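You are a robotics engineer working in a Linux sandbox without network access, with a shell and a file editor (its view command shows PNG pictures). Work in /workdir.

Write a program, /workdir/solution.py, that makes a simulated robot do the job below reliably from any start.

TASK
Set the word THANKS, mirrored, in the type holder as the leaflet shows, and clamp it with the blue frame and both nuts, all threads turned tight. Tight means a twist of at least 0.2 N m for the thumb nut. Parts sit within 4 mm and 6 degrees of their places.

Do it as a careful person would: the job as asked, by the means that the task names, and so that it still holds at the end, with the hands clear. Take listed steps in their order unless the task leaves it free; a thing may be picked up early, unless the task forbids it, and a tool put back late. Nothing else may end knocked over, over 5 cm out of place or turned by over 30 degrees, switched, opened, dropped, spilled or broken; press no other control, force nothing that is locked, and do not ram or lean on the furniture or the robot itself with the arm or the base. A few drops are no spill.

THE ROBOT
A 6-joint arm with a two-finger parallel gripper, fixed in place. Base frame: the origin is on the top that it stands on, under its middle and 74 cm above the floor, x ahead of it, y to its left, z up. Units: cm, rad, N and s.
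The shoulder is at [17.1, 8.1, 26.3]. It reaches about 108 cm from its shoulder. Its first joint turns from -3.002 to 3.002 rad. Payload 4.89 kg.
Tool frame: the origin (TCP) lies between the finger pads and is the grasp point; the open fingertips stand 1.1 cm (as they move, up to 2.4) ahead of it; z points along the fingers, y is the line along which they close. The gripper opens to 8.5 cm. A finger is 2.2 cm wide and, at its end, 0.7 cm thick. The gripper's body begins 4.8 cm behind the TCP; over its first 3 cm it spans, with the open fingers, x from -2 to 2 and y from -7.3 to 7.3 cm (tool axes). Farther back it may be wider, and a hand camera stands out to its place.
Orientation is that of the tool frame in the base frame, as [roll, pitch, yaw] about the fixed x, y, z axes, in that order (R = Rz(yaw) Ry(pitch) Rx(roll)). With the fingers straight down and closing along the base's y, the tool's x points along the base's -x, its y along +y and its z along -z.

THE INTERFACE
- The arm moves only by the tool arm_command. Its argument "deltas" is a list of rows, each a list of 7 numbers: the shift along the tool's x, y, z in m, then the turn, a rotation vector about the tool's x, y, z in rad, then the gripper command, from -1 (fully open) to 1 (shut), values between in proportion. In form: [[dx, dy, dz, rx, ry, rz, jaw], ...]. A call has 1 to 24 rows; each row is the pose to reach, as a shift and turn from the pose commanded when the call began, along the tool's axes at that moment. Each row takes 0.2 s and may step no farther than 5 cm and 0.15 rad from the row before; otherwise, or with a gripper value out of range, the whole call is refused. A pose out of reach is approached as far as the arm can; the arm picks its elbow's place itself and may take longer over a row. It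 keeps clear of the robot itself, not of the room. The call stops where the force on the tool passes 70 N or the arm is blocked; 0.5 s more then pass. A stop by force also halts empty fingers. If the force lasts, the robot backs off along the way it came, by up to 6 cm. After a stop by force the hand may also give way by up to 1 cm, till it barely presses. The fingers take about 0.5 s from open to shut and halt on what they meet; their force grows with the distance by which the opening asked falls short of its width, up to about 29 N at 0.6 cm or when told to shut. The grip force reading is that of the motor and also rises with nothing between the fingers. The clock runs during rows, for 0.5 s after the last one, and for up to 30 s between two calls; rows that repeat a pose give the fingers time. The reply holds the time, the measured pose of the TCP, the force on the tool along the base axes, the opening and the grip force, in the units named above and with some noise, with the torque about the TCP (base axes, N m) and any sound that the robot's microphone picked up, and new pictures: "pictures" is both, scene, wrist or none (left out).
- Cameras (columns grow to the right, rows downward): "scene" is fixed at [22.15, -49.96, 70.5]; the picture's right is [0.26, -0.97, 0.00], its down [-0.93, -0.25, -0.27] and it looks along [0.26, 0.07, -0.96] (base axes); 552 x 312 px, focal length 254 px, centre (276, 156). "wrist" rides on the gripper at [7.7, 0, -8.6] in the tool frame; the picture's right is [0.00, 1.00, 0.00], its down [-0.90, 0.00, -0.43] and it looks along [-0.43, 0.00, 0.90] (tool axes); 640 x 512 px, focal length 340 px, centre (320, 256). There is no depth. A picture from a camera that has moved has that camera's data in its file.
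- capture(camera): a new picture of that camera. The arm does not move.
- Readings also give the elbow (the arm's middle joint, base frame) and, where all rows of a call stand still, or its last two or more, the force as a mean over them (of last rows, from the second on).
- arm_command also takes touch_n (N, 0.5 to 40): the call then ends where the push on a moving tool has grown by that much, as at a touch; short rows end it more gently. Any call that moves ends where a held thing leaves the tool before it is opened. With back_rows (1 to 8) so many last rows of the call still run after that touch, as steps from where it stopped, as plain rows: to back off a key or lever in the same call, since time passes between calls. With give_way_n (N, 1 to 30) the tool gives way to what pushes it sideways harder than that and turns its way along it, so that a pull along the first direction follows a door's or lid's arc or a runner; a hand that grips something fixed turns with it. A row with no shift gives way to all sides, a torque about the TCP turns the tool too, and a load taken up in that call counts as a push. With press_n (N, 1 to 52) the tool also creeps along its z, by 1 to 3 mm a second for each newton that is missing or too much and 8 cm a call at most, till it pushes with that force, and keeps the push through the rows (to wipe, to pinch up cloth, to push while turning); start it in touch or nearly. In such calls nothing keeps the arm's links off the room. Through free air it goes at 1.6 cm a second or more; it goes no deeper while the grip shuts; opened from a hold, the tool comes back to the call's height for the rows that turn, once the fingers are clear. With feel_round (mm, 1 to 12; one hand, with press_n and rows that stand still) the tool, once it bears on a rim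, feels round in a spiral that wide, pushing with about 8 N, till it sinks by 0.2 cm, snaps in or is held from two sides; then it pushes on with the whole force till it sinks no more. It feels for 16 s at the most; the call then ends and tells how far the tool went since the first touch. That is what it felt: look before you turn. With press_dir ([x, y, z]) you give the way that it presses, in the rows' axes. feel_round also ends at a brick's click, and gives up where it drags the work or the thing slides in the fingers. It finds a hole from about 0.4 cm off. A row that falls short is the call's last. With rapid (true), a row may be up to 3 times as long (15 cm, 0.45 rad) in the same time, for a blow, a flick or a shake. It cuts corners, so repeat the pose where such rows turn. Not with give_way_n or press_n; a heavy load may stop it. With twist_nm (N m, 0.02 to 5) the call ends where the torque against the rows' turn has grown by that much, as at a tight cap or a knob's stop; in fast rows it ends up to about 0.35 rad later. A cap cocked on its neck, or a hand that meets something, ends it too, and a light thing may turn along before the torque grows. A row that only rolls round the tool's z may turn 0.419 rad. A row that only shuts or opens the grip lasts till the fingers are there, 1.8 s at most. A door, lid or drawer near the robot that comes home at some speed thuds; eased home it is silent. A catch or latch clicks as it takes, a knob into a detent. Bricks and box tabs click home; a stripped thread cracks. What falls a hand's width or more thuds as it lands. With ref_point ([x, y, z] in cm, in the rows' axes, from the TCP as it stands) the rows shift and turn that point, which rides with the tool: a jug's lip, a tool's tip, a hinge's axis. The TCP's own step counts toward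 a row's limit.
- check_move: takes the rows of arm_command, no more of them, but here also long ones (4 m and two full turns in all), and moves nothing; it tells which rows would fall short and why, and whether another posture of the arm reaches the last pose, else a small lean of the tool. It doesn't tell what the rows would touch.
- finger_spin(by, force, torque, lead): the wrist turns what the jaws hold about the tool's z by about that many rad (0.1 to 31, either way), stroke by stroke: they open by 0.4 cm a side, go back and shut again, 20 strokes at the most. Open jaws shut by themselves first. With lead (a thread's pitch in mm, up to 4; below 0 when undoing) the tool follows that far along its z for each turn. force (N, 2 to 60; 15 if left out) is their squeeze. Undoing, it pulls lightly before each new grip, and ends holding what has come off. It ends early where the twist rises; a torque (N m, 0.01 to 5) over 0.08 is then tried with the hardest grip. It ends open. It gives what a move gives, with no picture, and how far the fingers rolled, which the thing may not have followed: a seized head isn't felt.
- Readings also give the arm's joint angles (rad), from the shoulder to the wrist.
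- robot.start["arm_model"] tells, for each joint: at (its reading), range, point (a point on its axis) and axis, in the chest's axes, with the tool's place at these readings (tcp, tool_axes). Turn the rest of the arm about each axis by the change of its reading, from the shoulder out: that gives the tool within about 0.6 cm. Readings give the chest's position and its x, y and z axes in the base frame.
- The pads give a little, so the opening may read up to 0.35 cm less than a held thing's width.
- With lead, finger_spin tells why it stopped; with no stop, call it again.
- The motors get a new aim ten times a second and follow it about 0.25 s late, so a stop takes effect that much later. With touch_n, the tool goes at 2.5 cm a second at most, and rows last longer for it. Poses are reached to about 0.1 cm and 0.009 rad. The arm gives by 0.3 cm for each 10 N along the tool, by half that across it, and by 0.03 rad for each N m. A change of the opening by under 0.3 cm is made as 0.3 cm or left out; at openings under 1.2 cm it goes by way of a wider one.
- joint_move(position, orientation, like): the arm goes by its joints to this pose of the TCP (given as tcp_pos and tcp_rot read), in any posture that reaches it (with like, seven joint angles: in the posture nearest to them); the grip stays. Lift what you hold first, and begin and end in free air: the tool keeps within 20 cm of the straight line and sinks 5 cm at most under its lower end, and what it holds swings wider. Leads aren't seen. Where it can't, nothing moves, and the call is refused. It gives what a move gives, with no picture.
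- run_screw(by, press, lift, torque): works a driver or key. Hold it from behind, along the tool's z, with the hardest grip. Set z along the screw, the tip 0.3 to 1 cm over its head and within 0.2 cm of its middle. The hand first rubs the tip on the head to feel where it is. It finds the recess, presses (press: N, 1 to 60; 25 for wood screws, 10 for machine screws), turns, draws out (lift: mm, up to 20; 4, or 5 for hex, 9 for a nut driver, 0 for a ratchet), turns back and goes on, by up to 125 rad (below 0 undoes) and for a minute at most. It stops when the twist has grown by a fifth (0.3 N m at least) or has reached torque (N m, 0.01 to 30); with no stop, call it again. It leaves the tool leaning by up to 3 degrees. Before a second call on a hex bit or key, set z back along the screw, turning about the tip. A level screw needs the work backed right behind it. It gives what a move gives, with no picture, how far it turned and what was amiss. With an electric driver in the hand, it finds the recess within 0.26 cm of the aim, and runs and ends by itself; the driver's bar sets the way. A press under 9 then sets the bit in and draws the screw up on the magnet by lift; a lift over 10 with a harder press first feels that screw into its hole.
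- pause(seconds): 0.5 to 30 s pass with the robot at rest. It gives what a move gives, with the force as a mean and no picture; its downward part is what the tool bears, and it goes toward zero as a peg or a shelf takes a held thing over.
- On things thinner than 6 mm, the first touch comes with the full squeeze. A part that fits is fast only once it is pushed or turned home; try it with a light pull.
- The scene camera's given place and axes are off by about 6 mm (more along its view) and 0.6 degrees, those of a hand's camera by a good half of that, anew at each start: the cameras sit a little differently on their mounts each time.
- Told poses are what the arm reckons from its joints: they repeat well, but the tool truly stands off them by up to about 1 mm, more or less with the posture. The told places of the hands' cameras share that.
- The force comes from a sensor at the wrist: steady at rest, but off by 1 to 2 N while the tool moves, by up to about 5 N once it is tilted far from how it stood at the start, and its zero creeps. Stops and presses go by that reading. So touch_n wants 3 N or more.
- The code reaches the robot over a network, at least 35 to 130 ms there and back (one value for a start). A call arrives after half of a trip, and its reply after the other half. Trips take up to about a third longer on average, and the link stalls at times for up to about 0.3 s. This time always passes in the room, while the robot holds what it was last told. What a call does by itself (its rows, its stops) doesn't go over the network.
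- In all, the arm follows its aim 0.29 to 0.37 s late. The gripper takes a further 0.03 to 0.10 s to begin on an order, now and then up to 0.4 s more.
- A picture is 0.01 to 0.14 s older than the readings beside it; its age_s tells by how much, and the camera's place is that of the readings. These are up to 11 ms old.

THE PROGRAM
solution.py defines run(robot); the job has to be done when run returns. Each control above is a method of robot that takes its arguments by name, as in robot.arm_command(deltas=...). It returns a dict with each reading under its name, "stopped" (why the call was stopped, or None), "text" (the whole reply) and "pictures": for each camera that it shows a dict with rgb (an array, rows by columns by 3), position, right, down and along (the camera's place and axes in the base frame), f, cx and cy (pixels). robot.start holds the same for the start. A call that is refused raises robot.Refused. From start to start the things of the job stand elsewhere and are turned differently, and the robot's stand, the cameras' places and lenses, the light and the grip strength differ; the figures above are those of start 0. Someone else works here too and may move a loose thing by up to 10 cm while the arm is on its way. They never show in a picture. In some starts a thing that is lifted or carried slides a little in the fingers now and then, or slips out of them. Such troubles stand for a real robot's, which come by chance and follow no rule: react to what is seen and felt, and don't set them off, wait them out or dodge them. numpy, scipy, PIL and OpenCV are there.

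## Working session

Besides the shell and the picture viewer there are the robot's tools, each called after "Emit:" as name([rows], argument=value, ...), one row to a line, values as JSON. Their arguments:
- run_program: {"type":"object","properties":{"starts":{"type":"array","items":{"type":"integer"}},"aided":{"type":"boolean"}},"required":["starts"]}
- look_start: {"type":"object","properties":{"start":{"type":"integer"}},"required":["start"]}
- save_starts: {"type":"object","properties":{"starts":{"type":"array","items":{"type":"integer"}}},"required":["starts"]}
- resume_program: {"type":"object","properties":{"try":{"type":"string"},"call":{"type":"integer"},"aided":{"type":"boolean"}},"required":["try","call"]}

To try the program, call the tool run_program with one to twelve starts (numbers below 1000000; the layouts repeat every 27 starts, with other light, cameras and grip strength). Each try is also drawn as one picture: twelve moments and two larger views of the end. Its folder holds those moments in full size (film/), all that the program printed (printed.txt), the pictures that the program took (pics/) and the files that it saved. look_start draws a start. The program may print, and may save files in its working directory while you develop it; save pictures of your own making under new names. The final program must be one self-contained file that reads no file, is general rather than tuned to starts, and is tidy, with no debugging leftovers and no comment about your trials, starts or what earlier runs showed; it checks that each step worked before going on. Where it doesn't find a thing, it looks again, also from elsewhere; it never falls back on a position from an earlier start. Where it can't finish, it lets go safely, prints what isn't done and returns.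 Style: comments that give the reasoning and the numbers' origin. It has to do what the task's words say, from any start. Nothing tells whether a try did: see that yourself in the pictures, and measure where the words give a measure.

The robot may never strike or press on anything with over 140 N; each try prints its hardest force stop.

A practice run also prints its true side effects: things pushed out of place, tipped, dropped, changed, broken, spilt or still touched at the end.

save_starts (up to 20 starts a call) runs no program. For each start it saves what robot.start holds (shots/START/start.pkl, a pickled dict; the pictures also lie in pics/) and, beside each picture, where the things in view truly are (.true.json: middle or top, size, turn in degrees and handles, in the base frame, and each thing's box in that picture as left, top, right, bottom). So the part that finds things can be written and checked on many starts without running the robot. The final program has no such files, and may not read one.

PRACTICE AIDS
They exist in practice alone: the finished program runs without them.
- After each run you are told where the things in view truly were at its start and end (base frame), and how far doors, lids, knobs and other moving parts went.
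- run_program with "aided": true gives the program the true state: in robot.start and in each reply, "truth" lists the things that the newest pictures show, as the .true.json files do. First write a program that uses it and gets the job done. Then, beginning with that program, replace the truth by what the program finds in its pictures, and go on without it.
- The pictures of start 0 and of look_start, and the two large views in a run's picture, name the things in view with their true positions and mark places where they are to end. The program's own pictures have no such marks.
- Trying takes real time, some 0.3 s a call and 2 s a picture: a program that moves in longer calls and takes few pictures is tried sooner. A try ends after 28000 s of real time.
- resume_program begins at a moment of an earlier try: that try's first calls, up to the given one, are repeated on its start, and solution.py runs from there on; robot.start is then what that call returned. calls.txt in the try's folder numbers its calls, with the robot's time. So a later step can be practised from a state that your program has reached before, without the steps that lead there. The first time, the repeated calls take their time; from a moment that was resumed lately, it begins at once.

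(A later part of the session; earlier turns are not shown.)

```bash
cd /workdir && cat src/e_finding.py src/f_small.py
```

```text
# ---------------------------------------------------------------- finding the large things

def tint(image):
    """Logarithms of red to green, of blue to green, and of green: the first two stay the same in shade."""
    red, green, blue = np.log(cv2.GaussianBlur(image, (0, 0), 0.7) + 4).transpose(2, 0, 1)
    return np.array([red - green, blue - green, green])


def table_tint(views):
    """The green table is the reference that takes out the camera's colour cast and brightness."""
    t = np.hstack([tint(view.image)[:, ::4, ::4].reshape(3, -1) for view in views])
    return np.median(t[:, (t[0] < -0.1) & (t[1] > -0.45) & (t[1] < 0.2) & (t[2] > 3.5)], axis=1)


def colours(image, table):
    """Masks of the materials.  The limits lie midway between the tints measured on them."""
    red, blue, light = tint(image) - table[:, None, None]
    brass = (blue < -0.75) & (red - 0.4 * blue < 1.9) & (light > -1.1)
    brass = cv2.morphologyEx(brass.astype(np.uint8), cv2.MORPH_CLOSE, np.ones((3, 3), np.uint8)) > 0
    return dict(green=(red > -0.45) & (red < 0.14) & (abs(blue) < 0.2) & (light > -0.9),
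                wood=(red > 0.3) & (red < 0.75) & (blue < -0.07) & (blue > -0.62) & (light > -0.25),
                grey=(red > 0.15) & (red < 0.6) & (blue > -0.07) & (blue < 0.4) & (light > -1.5),
                blue=(blue > 0.55) & (red < 0.15) & (light > -2.2),
                brown=(red > 0.58) & (blue < 0.05) & (light < 0.2),
                dark=light < -0.85, brass=brass)


class TopView:
    """The views laid together on a level, as seen from straight above."""
    CELL = 0.4

    def __init__(self, views, hiders=(), x=(-28, 66), y=(-112, 22)):
        self.views, self.hiders = views, list(hiders)
        self.places = np.dstack(np.meshgrid(np.arange(*x, self.CELL), np.arange(*y, self.CELL)))
        self.levels = {}

    def sights(self, z):
        """For each view: where the cells lie in it, and how much it counts there."""
        if z not in self.levels:
            points = np.dstack([self.places, np.full(self.places.shape[:2], z)])
            self.levels[z] = []
            for view in self.views:
                pixels, ray = view.project(points), view.camera.p - points
                seen = view.in_picture(pixels) & (ray @ view.camera.R[:, 2] < 0)
                seen &= view.sample(pixels, view.blocked.astype(np.uint8), cv2.INTER_NEAREST) == 0
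                seen[seen] = ~hidden(points[seen], view.camera.p, self.hiders)
                self.levels[z].append((pixels, seen * (ray[..., 2] / np.linalg.norm(ray, axis=2)) ** 4))
        return self.levels[z]

    def share(self, colour, z):
        """For each cell: the share of the views that show this colour there."""
        total = sum(weight for _, weight in self.sights(z))
        found = sum(weight * view.sample(pixels, view.colours[colour].astype(np.float32))
                    for view, (pixels, weight) in zip(self.views, self.sights(z)))
        return (found / np.maximum(total, 0.02)).astype(np.float32)

    def cell(self, point):
        """The row and column of the cell under a point."""
        index = np.round((point[:2] - self.places[0, 0]) / self.CELL).astype(int)[::-1]
        return tuple(np.clip(index, 0, np.subtract(self.places.shape[:2], 1)))

    def depth_in(self, mask):
        """For each cell: how far it is from the nearest cell outside the mask."""
        return cv2.distanceTransform(mask.astype(np.uint8), cv2.DIST_L2, 5) * self.CELL

    def patch(self, reach):
        steps = np.arange(-np.ceil(reach / self.CELL), np.ceil(reach / self.CELL) + 1) * self.CELL
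        return np.dstack(np.meshgrid(steps, steps))

    def covered(self, solids, margin=0.0):
        """The cells under these boxes."""
        points = np.dstack([self.places, np.zeros(self.places.shape[:2])])
        mask = np.zeros(points.shape[:2], bool)
        for pose, solid in solids:
            mask |= distance_to((pose.inv() @ points)[..., :2], solid[:, :2]) < margin
        return mask

    def search(self, zones, yaws, within):
        """The place and yaw where a pattern is met best, and how well, from 0 to 1.  A zone
        is a colour, a level, and the rectangles (x range, y range) that show it."""
        boxes = [[box(x, y, 0)[:, :2] for x, y in areas] for _, _, areas in zones]
        patch = self.patch(max(np.linalg.norm(abs(b).max(0)) for group in boxes for b in group))
        layers = [self.share(colour, z) for colour, z, _ in zones]
        best = (0.0, Pose())
        for yaw in yaws:
            local, score = patch @ turn(z=yaw)[:2, :2], 0
            for layer, group in zip(layers, boxes):
                kernel = np.any([distance_to(local, b) <= 0 for b in group], axis=0).astype(np.float32)
                score = score + cv2.filter2D(layer, -1, kernel / kernel.sum(), borderType=cv2.BORDER_CONSTANT)
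            cell = np.unravel_index((score * within).argmax(), score.shape)
            if score[cell] / len(zones) > best[0]:
                best = (float(score[cell]) / len(zones), flat(*self.places[cell], 0, yaw))
        return best

    def table(self):
        """The outline of the table: the hull of the large green stretches."""
        green = cv2.morphologyEx((self.share("green", 0) > 0.6).astype(np.uint8), cv2.MORPH_OPEN, np.ones((5, 5)))
        _, labels, stats, _ = cv2.connectedComponentsWithStats(green)
        large = np.flatnonzero(stats[1:, cv2.CC_STAT_AREA] * self.CELL ** 2 > 150) + 1
        return cv2.convexHull(self.places[np.isin(labels, large)].astype(np.float32))

    def inside(self, hull):
        """For each cell: how far it lies inside this outline, below zero if outside."""
        a = hull[:, 0]
        along = np.roll(a, -1, axis=0) - a
        inward = np.c_[-along[:, 1], along[:, 0]] / np.linalg.norm(along, axis=1, keepdims=True)
        return (self.places @ inward.T - (a * inward).sum(1)).min(2)

    def spots(self, colour, floor):
        """Blobs of a small part's size, as (rank, point).  Those with bare floor all
        round them rank first; true parts reach 0.3 to 1."""
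        distance, z = np.linalg.norm(self.patch(3.4), axis=2), 1.7 if colour == "brass" else 1.3
        core, rim = distance < 1.0, (distance > 2.3) & (distance < 3.4)
        score = cv2.filter2D(self.share(colour, z), -1, core / core.sum() - rim / rim.sum())
        score = cv2.GaussianBlur(score, (0, 0), 1.0)
        peaks = (score == cv2.dilate(score, np.ones((9, 9), np.uint8))) & (score > 0.12)
        rank = score * (0.2 + cv2.filter2D(floor, -1, rim / rim.sum()))
        return [(float(r), np.r_[p, z]) for r, p in zip(rank[peaks], self.places[peaks])]


def border(x, y, near, far):
    """The strips round a rectangle, from near to far outside it."""
    return ([(x, (s * (y + near), s * (y + far))) for s in (1, -1)]
            + [((s * (x + near), s * (x + far)), y) for s in (1, -1)])


# What the large things look like from above; the steel may be anything from black to white.
HOLDER_LOOKS = [("grey", 0.9, [(12.2, 2.7)]), ("brown", 1.3, [(0.8, (8, 13))]),
                ("green", 0.9, border(12.5, 3.0, 0.5, 1.5))]
FRAME_LOOKS = [("blue", 1.6, [((s * 6.9, s * 11.6), 1.8) for s in (1, -1)]), ("blue", 1.6, border(6.5, 1.16, 0.1, 0.7))]
BOARD_LOOKS = [("wood", 0.9, border(9.2, 8.2, 0.0, 1.2)), ("green", 0.9, border(10.5, 9.5, 0.2, 1.4))]
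LEAFLET_LOOKS = [("grey", 0, [(20.5, (0.3, 2.5))]), ("green", 0, [(21, (-2.0, -0.3))]),
                 ("green", 0, [((s * 21.5, s * 23.5), (-1.0, 0.6)) for s in (1, -1)])]


# ---------------------------------------------------------------- finding the small parts

FACE_CELL = 0.08


def face_pattern(sort):
    """The top of a letter as a small picture, rows along y: 1 on the face, 0 on its ground."""
    size = np.round(np.array([sort.half, BODY_Y]) * 2 / FACE_CELL - 2).astype(int) // 2 * 2 + 1
    fine = np.zeros(size[::-1] * 8, np.uint8)
    lines = [np.round((line / FACE_CELL + size / 2) * 8 - 0.5).astype(np.int32) for line in sort.face]
    cv2.fillPoly(fine, lines, 255)
    small = cv2.resize(fine, tuple(map(int, size)), interpolation=cv2.INTER_AREA).astype(np.float32) / 255
    return cv2.GaussianBlur(small, (0, 0), 0.7)


PATTERNS = {name: face_pattern(sort) for name, sort in SORTS.items() if sort.face}


def face_picture(view, pose, size):
    """The plane of a letter's face as this view shows it.  The blue channel parts face from brass."""
    x, y = np.meshgrid(*[(np.arange(n) - (n - 1) / 2) * FACE_CELL for n in size])
    return view.sample(view.project(pose @ np.dstack([x, y, np.full(x.shape, FACE_Z)])))[..., 1:].mean(2)


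def facing(views, pose, hiders=()):
    """The views that show the face of a letter at this pose, the best first."""
    centre = pose @ [0, 0, FACE_Z]
    merit = [(view.camera.p - centre) @ pose.R[:, 2] / norm(view.camera.p - centre) ** 2 for view in views]
    rim = pose @ np.c_[rectangle(0.8, 0.8), [FACE_Z] * 4]
    return [view for m, view in sorted(zip(merit, views), key=lambda pair: -pair[0])
            if m * norm(view.camera.p - centre) > 0.35 and all(view.shows(p, hiders) for p in rim)]


def likeness(views, sort, pose):
    """How much the face seen at this pose is like the sort's, up to 1."""
    pattern = PATTERNS[sort.name]
    scores = [cv2.matchTemplate(face_picture(view, pose, np.add(pattern.shape[::-1], 2)), pattern,
                                cv2.TM_CCOEFF_NORMED).max() for view in facing(views, pose)[:3]]
    return float(np.mean(scores)) if scores else 0.0


def read_face(views, around, reach, yaws, hiders=()):
    """Look for a face within reach of a pose, in its plane.  Returns (likeness, pose) by letter."""
    views, size = facing(views, around, hiders)[:3], 2 * int((reach + BODY_Y) / FACE_CELL) + 1
    best = {name: (0.0, around) for name in PATTERNS}
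    for yaw in yaws if views else ():
        pose = around @ flat(0, 0, 0, yaw)
        pictures = [face_picture(view, pose, (size, size)) for view in views]
        for name, pattern in PATTERNS.items():
            score = sum(cv2.matchTemplate(p, pattern, cv2.TM_CCOEFF_NORMED) for p in pictures) / len(views)
            _, top, _, cell = cv2.minMaxLoc(score)
            if top > best[name][0]:
                best[name] = (top, pose @ flat(*(cell - (np.array(score.shape[::-1]) - 1) / 2) * FACE_CELL))
    return best


def part_mask(view, colour):
    """1 where a view shows a small part of this colour, -1 on table and board, else 0."""
    rest = ~(view.colours["green"] | view.colours["wood"])
    part = view.colours[colour] & rest
    if colour == "brass":   # a face has the colour of wood; its dark ground closes it in
        rest = cv2.morphologyEx(rest.astype(np.uint8), cv2.MORPH_CLOSE, np.ones((9, 9), np.uint8)) > 0
        rest &= ~view.colours["green"]
    return np.where(view.blocked, 0, part - 1.0 * ~rest).astype(np.float32)


# Ways in which a piece may lie, 20 to 30 degrees apart; half a turn about its own z changes nothing.
# On its side it is tilted by 90 degrees, on the edge of its foot by 103.
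LEANS = [turn(*(deg(tilt) * np.array([np.cos(a), np.sin(a), 0])))
         for tilt, count in ((0, 1), (22, 4), (45, 4), (68, 6), (90, 6), (103, 4), (125, 4), (158, 4), (180, 1))
         for a in ring(2 * count)[:count]]


def outline_guesses(views, sort, point, colour, count=8):
    """The poses near a point whose outlines best cover the part in all views."""
    cell, middle = 0.1, np.array([0, 0, 1.1])
    steps = np.arange(-42, 43) * cell
    windows = []
    for view in views:
        away = (view.camera.p - point) / norm(view.camera.p - point)
        u = np.cross(view.camera.R[:, 1], away)
        axes = np.array([u / norm(u), np.cross(away, u) / norm(u), away])
        grid = point + np.dstack(np.meshgrid(steps, steps)) @ axes[:2]
        windows.append((view.camera.p, axes, view.sample(view.project(grid), part_mask(view, colour))))
    guesses = []
    for R in (turn(z=yaw) @ lean for lean in LEANS for yaw in ring(30)):
        score, normal, right = 0.0, np.zeros((3, 3)), np.zeros(3)
        for eye, axes, mask in windows:
            shadow = np.zeros((49, 49), np.float32)
            for solid in sort.solids:
                q = (corners(solid) - middle) @ R.T @ axes.T
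                q = q[:, :2] / (1 - q[:, 2:] / norm(eye - point)) / cell + 24
                cv2.fillConvexPoly(shadow, cv2.convexHull((q * 8).astype(np.int32)), 1, shift=3)
            _, top, _, at = cv2.minMaxLoc(cv2.matchTemplate(mask, shadow, cv2.TM_CCORR))
            score += top
            # The piece's middle is the point nearest to the rays through its outlines.
            ray = point + (np.array(at) - 18) * cell @ axes[:2] - eye
            across = np.eye(3) - np.outer(ray, ray) / (ray @ ray)
            normal, right = normal + across, right + across @ eye
        centre = np.linalg.solve(normal + 1e-3 * np.eye(3), right + 1e-3 * point)
        guesses.append((score, Pose(centre - R @ middle, R)))
    chosen = []
    for _, pose in sorted(guesses, key=lambda g: -g[0]):
        if all(np.trace(pose.R.T @ other.R) < 2.8 for other in chosen):   # over 25 degrees apart
            chosen.append(pose)
            if len(chosen) == count:
                break
    return chosen


def outline_share(views, sort, pose, colour):
    """How well the outline at this pose and the part's colour cover each other, up to 1."""
    shares = []
    for view in views:
        mask, solids = part_mask(view, colour), placed(pose, sort.solids)
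        inner, outer = view.cover(solids), view.cover(solids, 5)
        rim = outer & ~inner
        if inner.any() and rim.any():
            shares.append(1 - (mask[inner] < 0).mean() - (mask[rim] > 0).mean())
    return float(np.mean(shares)) if shares else 0.0


FREELY = np.array([0.3, 0.3, 0.3, 0.2, 0.2, 0.2])   # how far a guess may be off, any way
SURE = 0.7   # the merit above which a part counts as recognised


def edge_share(views, shape, pose, hiders=()):
    """The share of a part's edges that the views show at this pose."""
    met = np.concatenate([Match(view, shape, pose, 2, hiders).agreement() for view in views])
    return float(met.mean()) if len(met) >= 20 else 0.0


def fitted(views, shape, guess, spread, hiders=()):
    """Fit a small part and judge it: by its edges, and by its face or else its outline."""
    pose, _ = fit(views, shape, guess, spread, (6, 4, 3, 2, 2), hiders)
    if shape.name in PATTERNS:
        other = likeness(views, shape, pose)
    else:
        other = outline_share(views, shape, pose, shape.colour)
    return Piece(shape, pose, (edge_share(views, shape, pose, hiders) + other) / 2)


def stood(views, piece, levels, hiders):
    """A piece that seems to stand nearly upright on a level does so exactly."""
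    level = min(levels, key=lambda z: abs(z - piece.pose.p[2]))
    if piece.pose.tilt > deg(7) or abs(level - piece.pose.p[2]) > 0.3:
        return piece
    return fitted(views, piece.shape, piece.pose.levelled().at_height(level), lying(0.3, 0.1), hiders)


def best_of(pieces):
    return max(pieces, key=lambda piece: piece.merit, default=None)


def likely_letters(reading):
    """The two letters that a face is most like, if it is like any."""
    ranked = sorted(reading.items(), key=lambda item: -item[1][0])[:2]
    return [(SORTS[name], pose) for name, (score, pose) in ranked if score > 0.5]


def examine_letter(views, point, levels, hiders):
    """The letter near a point, from close views.  Most stand upright on a known level."""
    found = [fitted(views, sort, guess, lying(0.3, 0.1), hiders) for level in levels
             for sort, guess in likely_letters(read_face(views, flat(*point[:2], level), 1.8, ring(60), hiders))]
    if found and best_of(found).merit > SURE:
        return best_of(found)
    blank = [fitted(views, BRASS, guess, FREELY, hiders) for guess in outline_guesses(views, BRASS, point, "brass")]
    yaws = np.add.outer([0, np.pi], deg([-18, -12, -6, 0, 6, 12, 18])).ravel()
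    for piece in blank:
        for sort, guess in likely_letters(read_face(views, piece.pose, 0.6, yaws, hiders)):
            found.append(fitted(views, sort, fit(views, sort, guess, FREELY, (6, 4, 3, 3), hiders)[0], FREELY, hiders))
    return stood(views, best_of(found) if found and best_of(found).merit > SURE else best_of(blank), levels, hiders)


def examine_spacer(views, point, levels, hiders):
    """The black spacer shows little but its outline, so of poses that fit about equally
    well, one in which it can lie still is taken."""
    sort = SORTS["spacer"]
    found = [stood(views, fitted(views, sort, guess, FREELY, hiders), levels, hiders)
             for guess in outline_guesses(views, sort, point, "dark")]
    return max(found, key=lambda piece: piece.merit + 0.05 * (abs(piece.pose.R[2, [0, 2]]).max() > np.cos(deg(6))))


def examine_nut(views, point, levels, hiders):
    found = []
    for level in levels:
        guess, _ = fit(views, NUT, flat(*point[:2], level), lying(0.8, 1e-4), (20, 14, 10, 8), hiders)
        found.append(fitted(views, NUT, guess, lying(0.3, 1e-4), hiders))
    if best_of(found).merit < SURE:   # it may lean on something
        for piece in list(found):
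            guess, _ = fit(views, NUT, piece.pose, FREELY, (12, 10, 8, 8, 6), hiders)
            found.append(stood(views, fitted(views, NUT, guess, FREELY, hiders), levels, hiders))
    return best_of(found)


def examine_frame(views, point, levels, hiders):
    top = TopView(views, hiders)
    _, guess = top.search(FRAME_LOOKS, ring(120)[:60], np.linalg.norm(top.places - point[:2], axis=2) < 14)
    found = []
    for level in (0, FRAME_LAID, 2.5):
        pose, _ = fit(views, FRAME, guess.at_height(level), [1, 1, 1, 0.1, 0.1, 0.1], (24, 16, 12, 8, 6, 4, 3, 2), hiders)
        if pose.tilt < deg(1.5) and abs(pose.p[2] - level) < 0.2:
            pose, _ = fit(views, FRAME, pose.levelled().at_height(level), lying(0.3, 0.02), (4, 3, 2), hiders)
        found.append(Piece(FRAME, pose, fit(views, FRAME, pose, lying(0.01, 1e-4), (2,), hiders)[1]))
    return best_of(found)
```

```bash
cd /workdir && cat src/g_grips.py src/h_bench.py
```

```text
# ---------------------------------------------------------------- choosing grips

LIFT = 5.0     # a grip is approached from this far above
TRAVEL = 3.6   # hand and load travel above this height, which clears all but the leaflet
GAP = 0.15     # the least room beside a finger; neighbours count as larger by the same


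class Grip:
    """The tool's pose in a part's frame.  The fingers close along the part's y turned by
    `yaw`, lean by `pitch` about that line, and end on either side of `tip`."""

    def __init__(self, tip, yaw, pitch, width, cost=0.0):
        R = fingers_down(yaw) @ turn(y=pitch)
        self.pose, self.width, self.cost = Pose(tip - R[:, 2] * fingertip(width), R), width, cost


def setting_grips(shape):
    """The grips by which a part can be set in the holder."""
    if shape is FRAME:   # 2.4 off the middle, the camera looks straight down through a stud's hole
        return [Grip([x * np.cos(yaw), 0, z], yaw, 0, shape.width, z + 0.1 * abs(x - 2.4))
                for x in (2.4, 0, -2.4) for z in (0.05, 0.2) for yaw in ring(2)]
    if shape is NUT:     # the fingertips clear of the frame; from the handle's side the holder is seen best
        return [Grip([0, 0, z], yaw, 0, shape.width, z + abs(yaw - np.pi / 2))
                for z in (0.45, 0.7) for yaw in (np.pi / 2, np.pi / 4, 0.75 * np.pi, 0, np.pi)]
    # Above the foot, and shifted so that the 2.2 wide fingers stay 0.15 short of the neighbour.
    return [Grip([1.25 - shape.half, 0, z], yaw, 0, shape.width, z + 0.05 * yaw)
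            for z in (0.85, 1.15, 1.4) for yaw in ring(2)]


@functools.lru_cache(None)
def moving_grips(shape):
    """All grips in which the pads cover a good part of two opposite sides."""
    if shape is FRAME:
        return []
    # A pair of sides: the closing line's yaw, their half length, their heights, the width between.
    if shape is NUT:
        sides = [(yaw, 0.15, 0, shape.top, shape.width) for yaw in ring(12)]
    else:   # across the body, where the pads have to miss the foot; across the foot; across the flanks
        sides = [(yaw, shape.half, FOOT_HIGH + 0.2, shape.top, 2 * BODY_Y) for yaw in ring(2)]
        sides += [(yaw, shape.half, 0, FOOT_HIGH, 2 * FOOT_Y) for yaw in ring(2)]
        sides += [(yaw, BODY_Y, 0, shape.top, 2 * shape.half) for yaw in ring(2, np.pi / 2)]
    grips = []
    for (yaw, half, low, high, width), pitch in itertools.product(sides, ring(48)):
        u, z = np.reshape(np.meshgrid(np.linspace(-half, half, 13), np.linspace(0, high, 24)), (2, -1))
        side, R = np.c_[u * np.cos(yaw), u * np.sin(yaw), z], fingers_down(yaw) @ turn(y=pitch)
        whole = 2 * half * (high - low) if shape is not NUT else 3.0
        for shift, depth in itertools.product((0, 0.4, -0.4, 0.8, -0.8, 1.2, -1.2), (0.7, 0.35, 0, -0.3)):
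            tip = UP * (low + high) / 2 + R @ [shift, 0, depth]
            q = (side - tip) @ R
            covered = (abs(q[:, 0]) < 1.1) & (q[:, 2] < 0)
            area = whole * covered[z >= low].mean()
            if area > min(0.33 * whole, 0.9) and not covered[z < low].any():
                grips.append(Grip(tip, yaw, pitch, width, 0.8 / area + 0.1 * abs(shift)))
    return grips


def resting_poses(shape):
    """The ways in which a part lies still on the table, upright first."""
    turns = [np.eye(3)]
    if isinstance(shape, Sort):
        turns += [turn(y=deg(90 * s)) for s in (1, -1)] + [turn(x=deg(103 * s)) for s in (1, -1)]
    points = np.vstack([corners(solid) for solid in shape.solids])
    return [Pose(-UP * (points @ R[2]).min(), R) for R in turns]


def slant(tool):
    """The angle between the fingers and straight down."""
    return np.pi - tool.tilt


def off_table(tool, width):
    """A quick first test: the hand points downward and is clear of the table."""
    if slant(tool) > deg(67):
        return False
    hand = hand_balls(round(width, 1))
    return (hand[:, :3] @ tool.R[2] + tool.p[2] - hand[:, 3]).min() > GAP


def above(tool, distance):
    """Backed out of a grip: upward, but square to the line along which the fingers close."""
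    way = UP - tool.R[:, 1] * tool.R[2, 1]
    return tool.shifted(way * distance / norm(way))


def opening_for(tool, width, room):
    """An opening with which the fingers can get into and out of a grip, or None."""
    if room.clearance(tool, width) > GAP:
        for opening in (width + 1.7, width + 0.9):
            if all(room.clearance(above(tool, d), opening) > GAP for d in (0, LIFT, 0.6, 1.3, 2.2, 3.5)):
                return opening
    return None


Plan = collections.namedtuple("Plan", "grip pose opening stop")


def plan_grip(piece, setting, room, places, crowding):
    """How to take a piece: by one of the `setting` grips if it can be, else by a grip in
    which it is put down at a better `stop`, on one of the free `places`.  The plan's pose
    is the piece's, turned as the grip needs it.  None if there is no way."""
    shape, rests = piece.shape, resting_poses(piece.shape)
    stops = [[flat(*place, 0, yaw) @ rest for place in places for yaw in ring(8)] for rest in rests]

    def cost(grip, tool):
        # Middling angles of the last joint leave room to correct the aim.
        return grip.cost + crowding(tool, grip.width) + 0.5 * max(abs(Posture(tool).wrist[2]) - 2.6, 0)

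    @functools.lru_cache(None)
    def plan(pose, moves):
        if moves == 0:
            options = [(grip, pose @ flat(0, 0, 0, yaw)) for grip in setting for yaw in shape.turns]
            for grip, turned in sorted(options, key=lambda o: cost(o[0], o[1] @ o[0].pose)):
                opening = opening_for(turned @ grip.pose, grip.width, room)
                if opening:
                    return Plan(grip, turned, opening, None)
            return None
        way_in = functools.lru_cache(None)(lambda grip: opening_for(pose @ grip.pose, grip.width, room))
        options = []
        for grip in moving_grips(shape):
            tool = pose @ grip.pose
            if off_table(tool, grip.width):
                options += [(cost(grip, tool) + slant(tool) ** 2 + slant(rest @ grip.pose) ** 2, grip, ends)
                            for rest, ends in zip(rests, stops if moves > 1 else stops[:1])
                            if off_table(rest @ grip.pose, grip.width)]
        for _, grip, ends in sorted(options, key=lambda o: o[0]):
            for stop in sorted(ends, key=lambda end: abs(Posture(end @ grip.pose).wrist[2])) if way_in(grip) else ():
                if opening_for(stop @ grip.pose, grip.width, room) and plan(stop, moves - 1):
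                    return Plan(grip, pose, way_in(grip), stop)
        return None

    return plan(piece.pose, 0) or plan(piece.pose, 1) or plan(piece.pose, 2) or plan(piece.pose, 3)


# ---------------------------------------------------------------- knowing the bench

# From here the hand camera sees the whole table: x, y, z, the camera's side, and a lean away from it.
SURVEY = [(26, -58, 32, 0, 0.35), (22, -68, 30, 0, 0), (27, -22, 30, 0, 0), (44, -22, 30, 0.4, 0),
          (44, -60, 30, 0, 0), (38, -75, 30, 2.0, 0.25), (16, -78, 30, 1.57, 0.25)]
OVER_ALL = 27.5     # the leaflet, the tallest thing, is 26.5 high
WIDE_BERTH = 1.3    # kept from the leaflet, which the lightest touch would shift
LIKELY = 0.25       # a spot of this rank is worth a close look

Spot = collections.namedtuple("Spot", "rank colour point")


class Bench:
    """What is known of the table, and the moves and looks that keep it known."""

    def __init__(self, robot):
        self.arm, self.mount, self.table_tint = Arm(robot), TOLD_MOUNT, None
        self.holder = self.board = self.leaflet = self.frame_rest = None
        self.loose = []      # pieces that lie about
        self.spots = []      # places where the last views suggest more of them
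        self.set = []        # pieces in the holder, in its frame
        self.held = None     # the piece in the fingers, in the tool's frame
        self.grip = None     # how it was taken
        self.missed = {}     # by name: where a piece was when it went missing
        self.surveys, self.lowest, self.holder_sure = 0, OVER_ALL, False

    # ---- obstacles

    def tall(self, margin=WIDE_BERTH):
        return grown([(self.leaflet @ pose, solid) for pose, solid in LEAFLET_SOLIDS], margin) if self.leaflet else []

    def large(self):
        things = (self.holder, HOLDER.solids), (self.board, BOARD.solids), (self.frame_rest, REST_SOLIDS)
        return [(pose, solid) for pose, solids in things if pose for solid in solids]

    def set_solids(self):
        return [solid for piece in self.set for solid in piece.carried_by(self.holder).solids]

    def solids(self, but=None, margin=WIDE_BERTH):
        small = [solid for piece in self.loose if piece is not but for solid in piece.solids] + self.set_solids()
        small += [(flat(*spot.point[:2]), box(1.6, 1.6, (0, 3))) for spot in self.spots if spot.rank > LIKELY]
        return self.tall(margin) + self.large() + grown(small, GAP)

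    def hiders(self, point=None):
        """What may stand between the camera and the table, or a part at this point."""
        solids = self.tall(0)[:1] + [(Pose(), PEDESTAL)]
        if point is not None:
            solids += self.set_solids() + grown(placed(self.holder, HOLDER.solids), -0.1)
            solids += [solid for piece in self.loose if 1.5 < norm(piece.centre - point) < 9 for solid in piece.solids]
        return solids

    def crowding(self, tool, width):
        """A cost for fingers that come down close to anything, known or not."""
        outside = tool @ [[0, side * (width / 2 + 2), fingertip(width)] for side in (1, -1)]
        return sum(0.3 * max(1 - self.floor_room[self.map.cell(point)], 0) for point in outside)

    def free_places(self, count=3):
        """Bare spots of the table near the holder and at a handy reach, for putting things down."""
        places, taken = self.map.places, [piece.centre for piece in self.loose] + [spot.point for spot in self.spots]
        reach = np.linalg.norm(places - SHOULDER[:2], axis=2)
        room, chosen = np.minimum(self.table_room, self.map.depth_in(~self.map.covered(self.tall(7)))), []
        for point in taken:
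            room = np.minimum(room, np.linalg.norm(places - point[:2], axis=2) - 1.5)
        for _ in range(count):
            merit = np.minimum(room, 6.5) - 0.02 * np.linalg.norm(places - self.holder.p[:2], axis=2)
            merit -= 0.2 * np.maximum(abs(reach - 62) - 14, 0)
            chosen.append(places[np.unravel_index(merit.argmax(), merit.shape)])
            room = room * (np.linalg.norm(places - chosen[-1], axis=2) > 9)
        return chosen

    # ---- moving

    def move(self, target, step, **options):
        """A straight move that minds the held piece.  Tells whether a touch ended it."""
        stopped = self.arm.line(target, step, **options)
        if self.held:
            if stopped:
                self.arm.wait()
            if self.arm.opening < 0.8:   # no part is taken by less than 1.2
                piece, self.held = self.held.carried_by(self.arm.tool), None
                self.arm.line(self.arm.tool.shifted(UP * 3))
                self.miss(piece, "slipped out of the fingers")
        if stopped and not options:
            raise Mishap("the arm was stopped on its way")
        return bool(stopped)

    def rise(self):
        """Straight up, till the fingers are over everything.  Where that would bring the
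        elbow to the mast, the wrist leans outward on the way."""
        start, room = self.arm.tool, Room([])
        ends = [tool_from_wrist(start.at_height(max(start.p[2], 33)).p, Posture(start).wrist + [pitch, 0, 0])
                for pitch in (0, 0.15, 0.3, 0.45)]
        self.move(max(ends, key=lambda end: min(room.clearance(end, WIDE), 2.5)), 3.0)

    def travel_room(self):
        return Room(self.solids(), self.lowest)

    def go(self, target):
        """Through free air to a pose above the things."""
        room, load = self.travel_room(), np.zeros((0, 3))
        if self.held:
            load = np.vstack([pose @ corners(solid) for pose, solid in self.held.solids])
        way = route(self.arm.tool, target, lambda tool: room.clearance(tool, self.arm.opening, load))
        if not way:
            raise Mishap("no clear way for the arm")
        for pose in way:
            self.move(pose, 3.0 if self.held else 4.5)

    # ---- looking

    def look(self):
        self.arm.wait(2, pictures="wrist")
        view = View(self.arm.reply["pictures"]["wrist"], self.arm.tool, self.arm.opening, self.mount)
        if self.table_tint is not None:
            view.colours = colours(view.image, self.table_tint)
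        return view

    def look_from(self, poses):
        """Views from those of the poses that are free."""
        views, room = [], self.travel_room()
        self.arm.set_opening(WIDE)
        for pose in poses:
            if room.clearance(pose, WIDE) > 0.6:
                self.go(pose)
                views.append(self.look())
        return views

    def look_at(self, point, count, distance=8.5, before=(), facing=np.zeros(3)):
        """Views with the point that far ahead of the TCP, each from a new side, and as
        near as can be to the way `facing`."""
        views, room, poses = list(before), self.travel_room(), []
        for wrist in itertools.product((0, 0.2, -0.2, 0.45, -0.45), (0, 0.25, -0.25, 0.5, -0.5), ring(12, -2.88)):
            R = tool_from_wrist(point, wrist).R
            poses.append(tool_from_wrist(point - R @ [4.3 - 0.45 * distance, 0, distance], wrist))

        def way(camera):
            return (camera.p - point) / norm(camera.p - point)

        def cost(pose):
            seen_from = way(pose @ self.mount)
            alike = max((seen_from @ way(view.camera) - np.cos(deg(40)) for view in views), default=0)
            rolling = abs(Posture(pose).wrist[2] - Posture(self.arm.tool).wrist[2])
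            return 1.5 * slant(pose) + 0.15 * rolling + 10 * max(alike, 0) - 4 * seen_from @ facing

        for _ in range(count):
            free = (pose for pose in sorted(poses, key=cost) if room.clearance(pose, WIDE) > 0.7
                    and not hidden(point[None], (pose @ self.mount).p, self.tall(1))[0])
            views += self.look_from(itertools.islice(free, 1))
        return views

    def survey(self):
        """Look over the whole table, each time from other places, and find the large things."""
        shift, turning = [([0, 0], 0), ([4, 3], 0.5), ([-3, 5], -0.5)][self.surveys % 3]
        views = self.look_from(Pose([x + shift[0], y + shift[1], z], fingers_down(yaw + turning) @ turn(y=-lean))
                               for x, y, z, yaw, lean in SURVEY)
        self.surveys += 1
        self.table_tint = table_tint(views)
        for view in views:
            view.colours = colours(view.image, self.table_tint)
        top = TopView(views)
        self.on_table = top.inside(top.table())
        self.leaflet = self.find(top, LEAFLET, LEAFLET_LOOKS, 5) or self.leaflet
        top = TopView(views, self.hiders())
        holder = self.find(top, HOLDER, HOLDER_LOOKS, 0)
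        self.holder, self.holder_sure = holder or self.holder, bool(holder)
        # The board is nearly square; only its edges tell which way round it lies.
        self.board = self.find(top, BOARD, BOARD_LOOKS, 0, turns=(0, np.pi / 2)) or self.board
        return top

    def find(self, top, shape, looks, margin, level=0.0, turns=(0,)):
        """A large thing's pose, or None.  True matches score over 0.8, others under 0.6."""
        score, guess = top.search(looks, ring(120), self.on_table > margin)
        fits = [fit(top.views, shape, guess @ flat(0, 0, level, yaw), lying(1.5, 0.1), (12, 8, 6, 4, 3), top.hiders)
                for yaw in turns]
        note("find", shape.name, round(score, 2), [round(q, 2) for _, q in fits])  #D
        return max(fits, key=lambda f: f[1])[0] if score > 0.62 else None

    def draw_map(self, views):
        """Note where the table is bare, and where small parts seem to lie."""
        self.map = top = TopView(views, self.hiders())
        self.table_room = top.depth_in(top.share("green", 0) > 0.4)
        self.floor_room = top.depth_in(self.floor(top) > 0.4)
        self.spots = []
        for colour in ("brass", "dark", "grey"):
            self.note_spots(top, colour)

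    def floor(self, top):
        board = top.covered(placed(self.board, BOARD.solids), 0.5) if self.board else 0
        return np.maximum(top.share("green", 0), top.share("wood", BOARD_FLOOR) * board).astype(np.float32)

    def note_spots(self, top, colour):
        known = self.loose + [piece.carried_by(self.holder) for piece in self.set]
        taken = [piece.centre for piece in known if piece.shape is not FRAME]
        taken += [spot.point for spot in self.spots if spot.colour == colour]
        never = top.covered(self.tall(0)[1:2] + [(Pose(), PEDESTAL)], 0.6) | (self.on_table < 0)
        never |= top.covered(placed(self.holder, HOLDER.solids[:1]))   # the handle
        # Holder and frame have such colours of their own, so a spot on them comes last.
        frame = [solid for piece in self.loose if piece.shape is FRAME for solid in piece.solids]
        doubtful = top.covered(placed(self.holder, HOLDER.solids) + frame, 0.8)
        for rank, point in top.spots(colour, self.floor(top)):
            if not never[top.cell(point)] and all(norm((point - other)[:2]) > 2 for other in taken):
                self.spots.append(Spot(rank * (0.3 if doubtful[top.cell(point)] else 1), colour, point))

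    def take_stock(self):
        """Find the large things, calibrate the camera on holder and frame, and read all letters."""
        self.rise()
        for attempt in range(3):
            top = self.survey()
            frame = self.find(top, FRAME, FRAME_LOOKS, 0, FRAME_LAID)
            note("survey", self.holder, frame, self.leaflet, self.board)  #D
            if not (self.holder_sure and frame) or (attempt < 2 and not (self.leaflet and self.board)):
                continue
            self.lowest = TRAVEL
            close = self.look_from(tool_from_wrist(self.holder.p + UP * 14, [0, 0, roll]) for roll in (-2.3, -0.8, 0.8, 2.3))
            views = top.views + close
            self.mount, (self.holder, frame) = calibrate(views, [(HOLDER, self.holder), (FRAME, frame)])
            met = [fit([view], HOLDER, self.holder, lying(0.01, 1e-4), (2,))[1] for view in close]
            note("calibrated", TOLD_MOUNT.step_to(self.mount), np.round(met, 2), self.holder)  #D
            if len(met) > 1 and min(met) > 0.45:
                break
        else:
            raise Trouble("the holder and the frame were not both found")
        self.frame_rest, self.loose = frame.at_height(0), [Piece(FRAME, frame, 1.0)]
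        self.refit(views)
        self.draw_map(views)
        self.examine_all(lambda spot: spot.colour == "brass")

    def refit(self, views):
        """Leaflet and board once more: close views place the edges that are near to a part best."""
        if self.leaflet:
            self.leaflet = fit(views, LEAFLET, self.leaflet, lying(0.5, 0.02), (8, 6, 4, 3))[0]
        if self.board:
            self.board = fit(views, BOARD, self.board, lying(0.3, 0.01), (8, 6, 4, 3), self.hiders())[0]

    def survey_again(self):
        for _ in range(3):
            top = self.survey()
            if self.holder_sure:
                self.draw_map(top.views)
                return top
        raise Trouble("the holder was not found again")

    # ---- the small parts

    def miss(self, piece, why):
        """Give up what is known of a piece, and the present try."""
        self.loose = [other for other in self.loose if other is not piece]
        self.missed[piece.name] = piece.centre
        raise Mishap(f"the {piece.name} {why}")

    def examine(self, spot):
        """Take a close look at a spot and note what lies there."""
        self.spots = [other for other in self.spots if other is not spot]
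        method, count, distance = dict(brass=(examine_letter, 2, 8.5), dark=(examine_spacer, 3, 8.5),
                                       grey=(examine_nut, 2, 8.5), blue=(examine_frame, 3, 20))[spot.colour]
        views, hiders = self.look_at(spot.point, count, distance), self.hiders(spot.point)
        if len(views) < 2:
            return
        levels = [0.0, BOARD_FLOOR]
        if distance_to(self.holder.inv() @ spot.point, box(12.5, 3, 9)) < 0:
            levels += [PLATE_TOP, NUT_SEAT]
        piece = method(views, spot.point, levels, hiders)
        if piece.shape is BRASS and piece.merit > 0.5:   # the face must be at one of its ends
            for side in (1, -1):
                views = self.look_at(piece.centre, 1, before=views, facing=side * piece.pose.R[:, 2])
            piece = method(views, piece.centre, levels, hiders)
        note("examined", spot.colour, round(spot.rank, 2), piece)  #D
        if piece.merit > 0.6:
            self.refit(views)
            self.loose = [other for other in self.loose if norm(other.centre - piece.centre) > 1.2] + [piece]
            self.spots = [other for other in self.spots if norm((other.point - piece.centre)[:2]) > 2]

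    def examine_all(self, wanted):
        """Examine the likely spots of some kind, always the nearest one next."""
        while spots := [spot for spot in self.spots if spot.rank > LIKELY and wanted(spot)]:
            self.examine(min(spots, key=lambda spot: norm(spot.point - self.arm.tool.p)))

    def known(self, shape):
        return best_of([piece for piece in self.loose if piece.shape is shape])

    def locate(self, shape):
        """A loose part: from what is known, from a look round the place where it went
        missing, or from new surveys."""
        last = self.missed.pop(shape.name, None)
        for search in range(3):
            if search:
                top = self.survey_again()
                if shape is FRAME:
                    last = top.search(FRAME_LOOKS, ring(120)[:60], self.on_table > 0)[1].p
            elif last is not None and shape is not FRAME:
                last = np.r_[last[:2], 1.5]
                self.note_spots(TopView(self.look_at(last, 3, 18), self.hiders()), shape.colour)
            if shape is FRAME and last is not None:
                self.examine(Spot(1.0, "blue", np.r_[last[:2], 1.5]))
            for _ in range(4 + 2 * search):
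                spots = [spot for spot in self.spots if spot.colour == shape.colour]
                if self.known(shape) or not spots:
                    break
                # Nothing gets more than about 10 cm from where it was.
                self.examine(max(spots, key=lambda spot: spot.rank + (last is not None and norm(spot.point - last) < 12)))
            if self.known(shape):
                return self.known(shape)
            blank = self.known(BRASS)
            if shape.colour == "brass" and blank and blank.pose.tilt > deg(60) and (search or last is not None):
                # All else is read, so this one, face down, is it; it is read when it stands.
                self.loose[self.loose.index(blank)] = Piece(shape, blank.pose, blank.merit)
                return self.known(shape)
        raise Trouble(f"the {shape.name} was not found")
```

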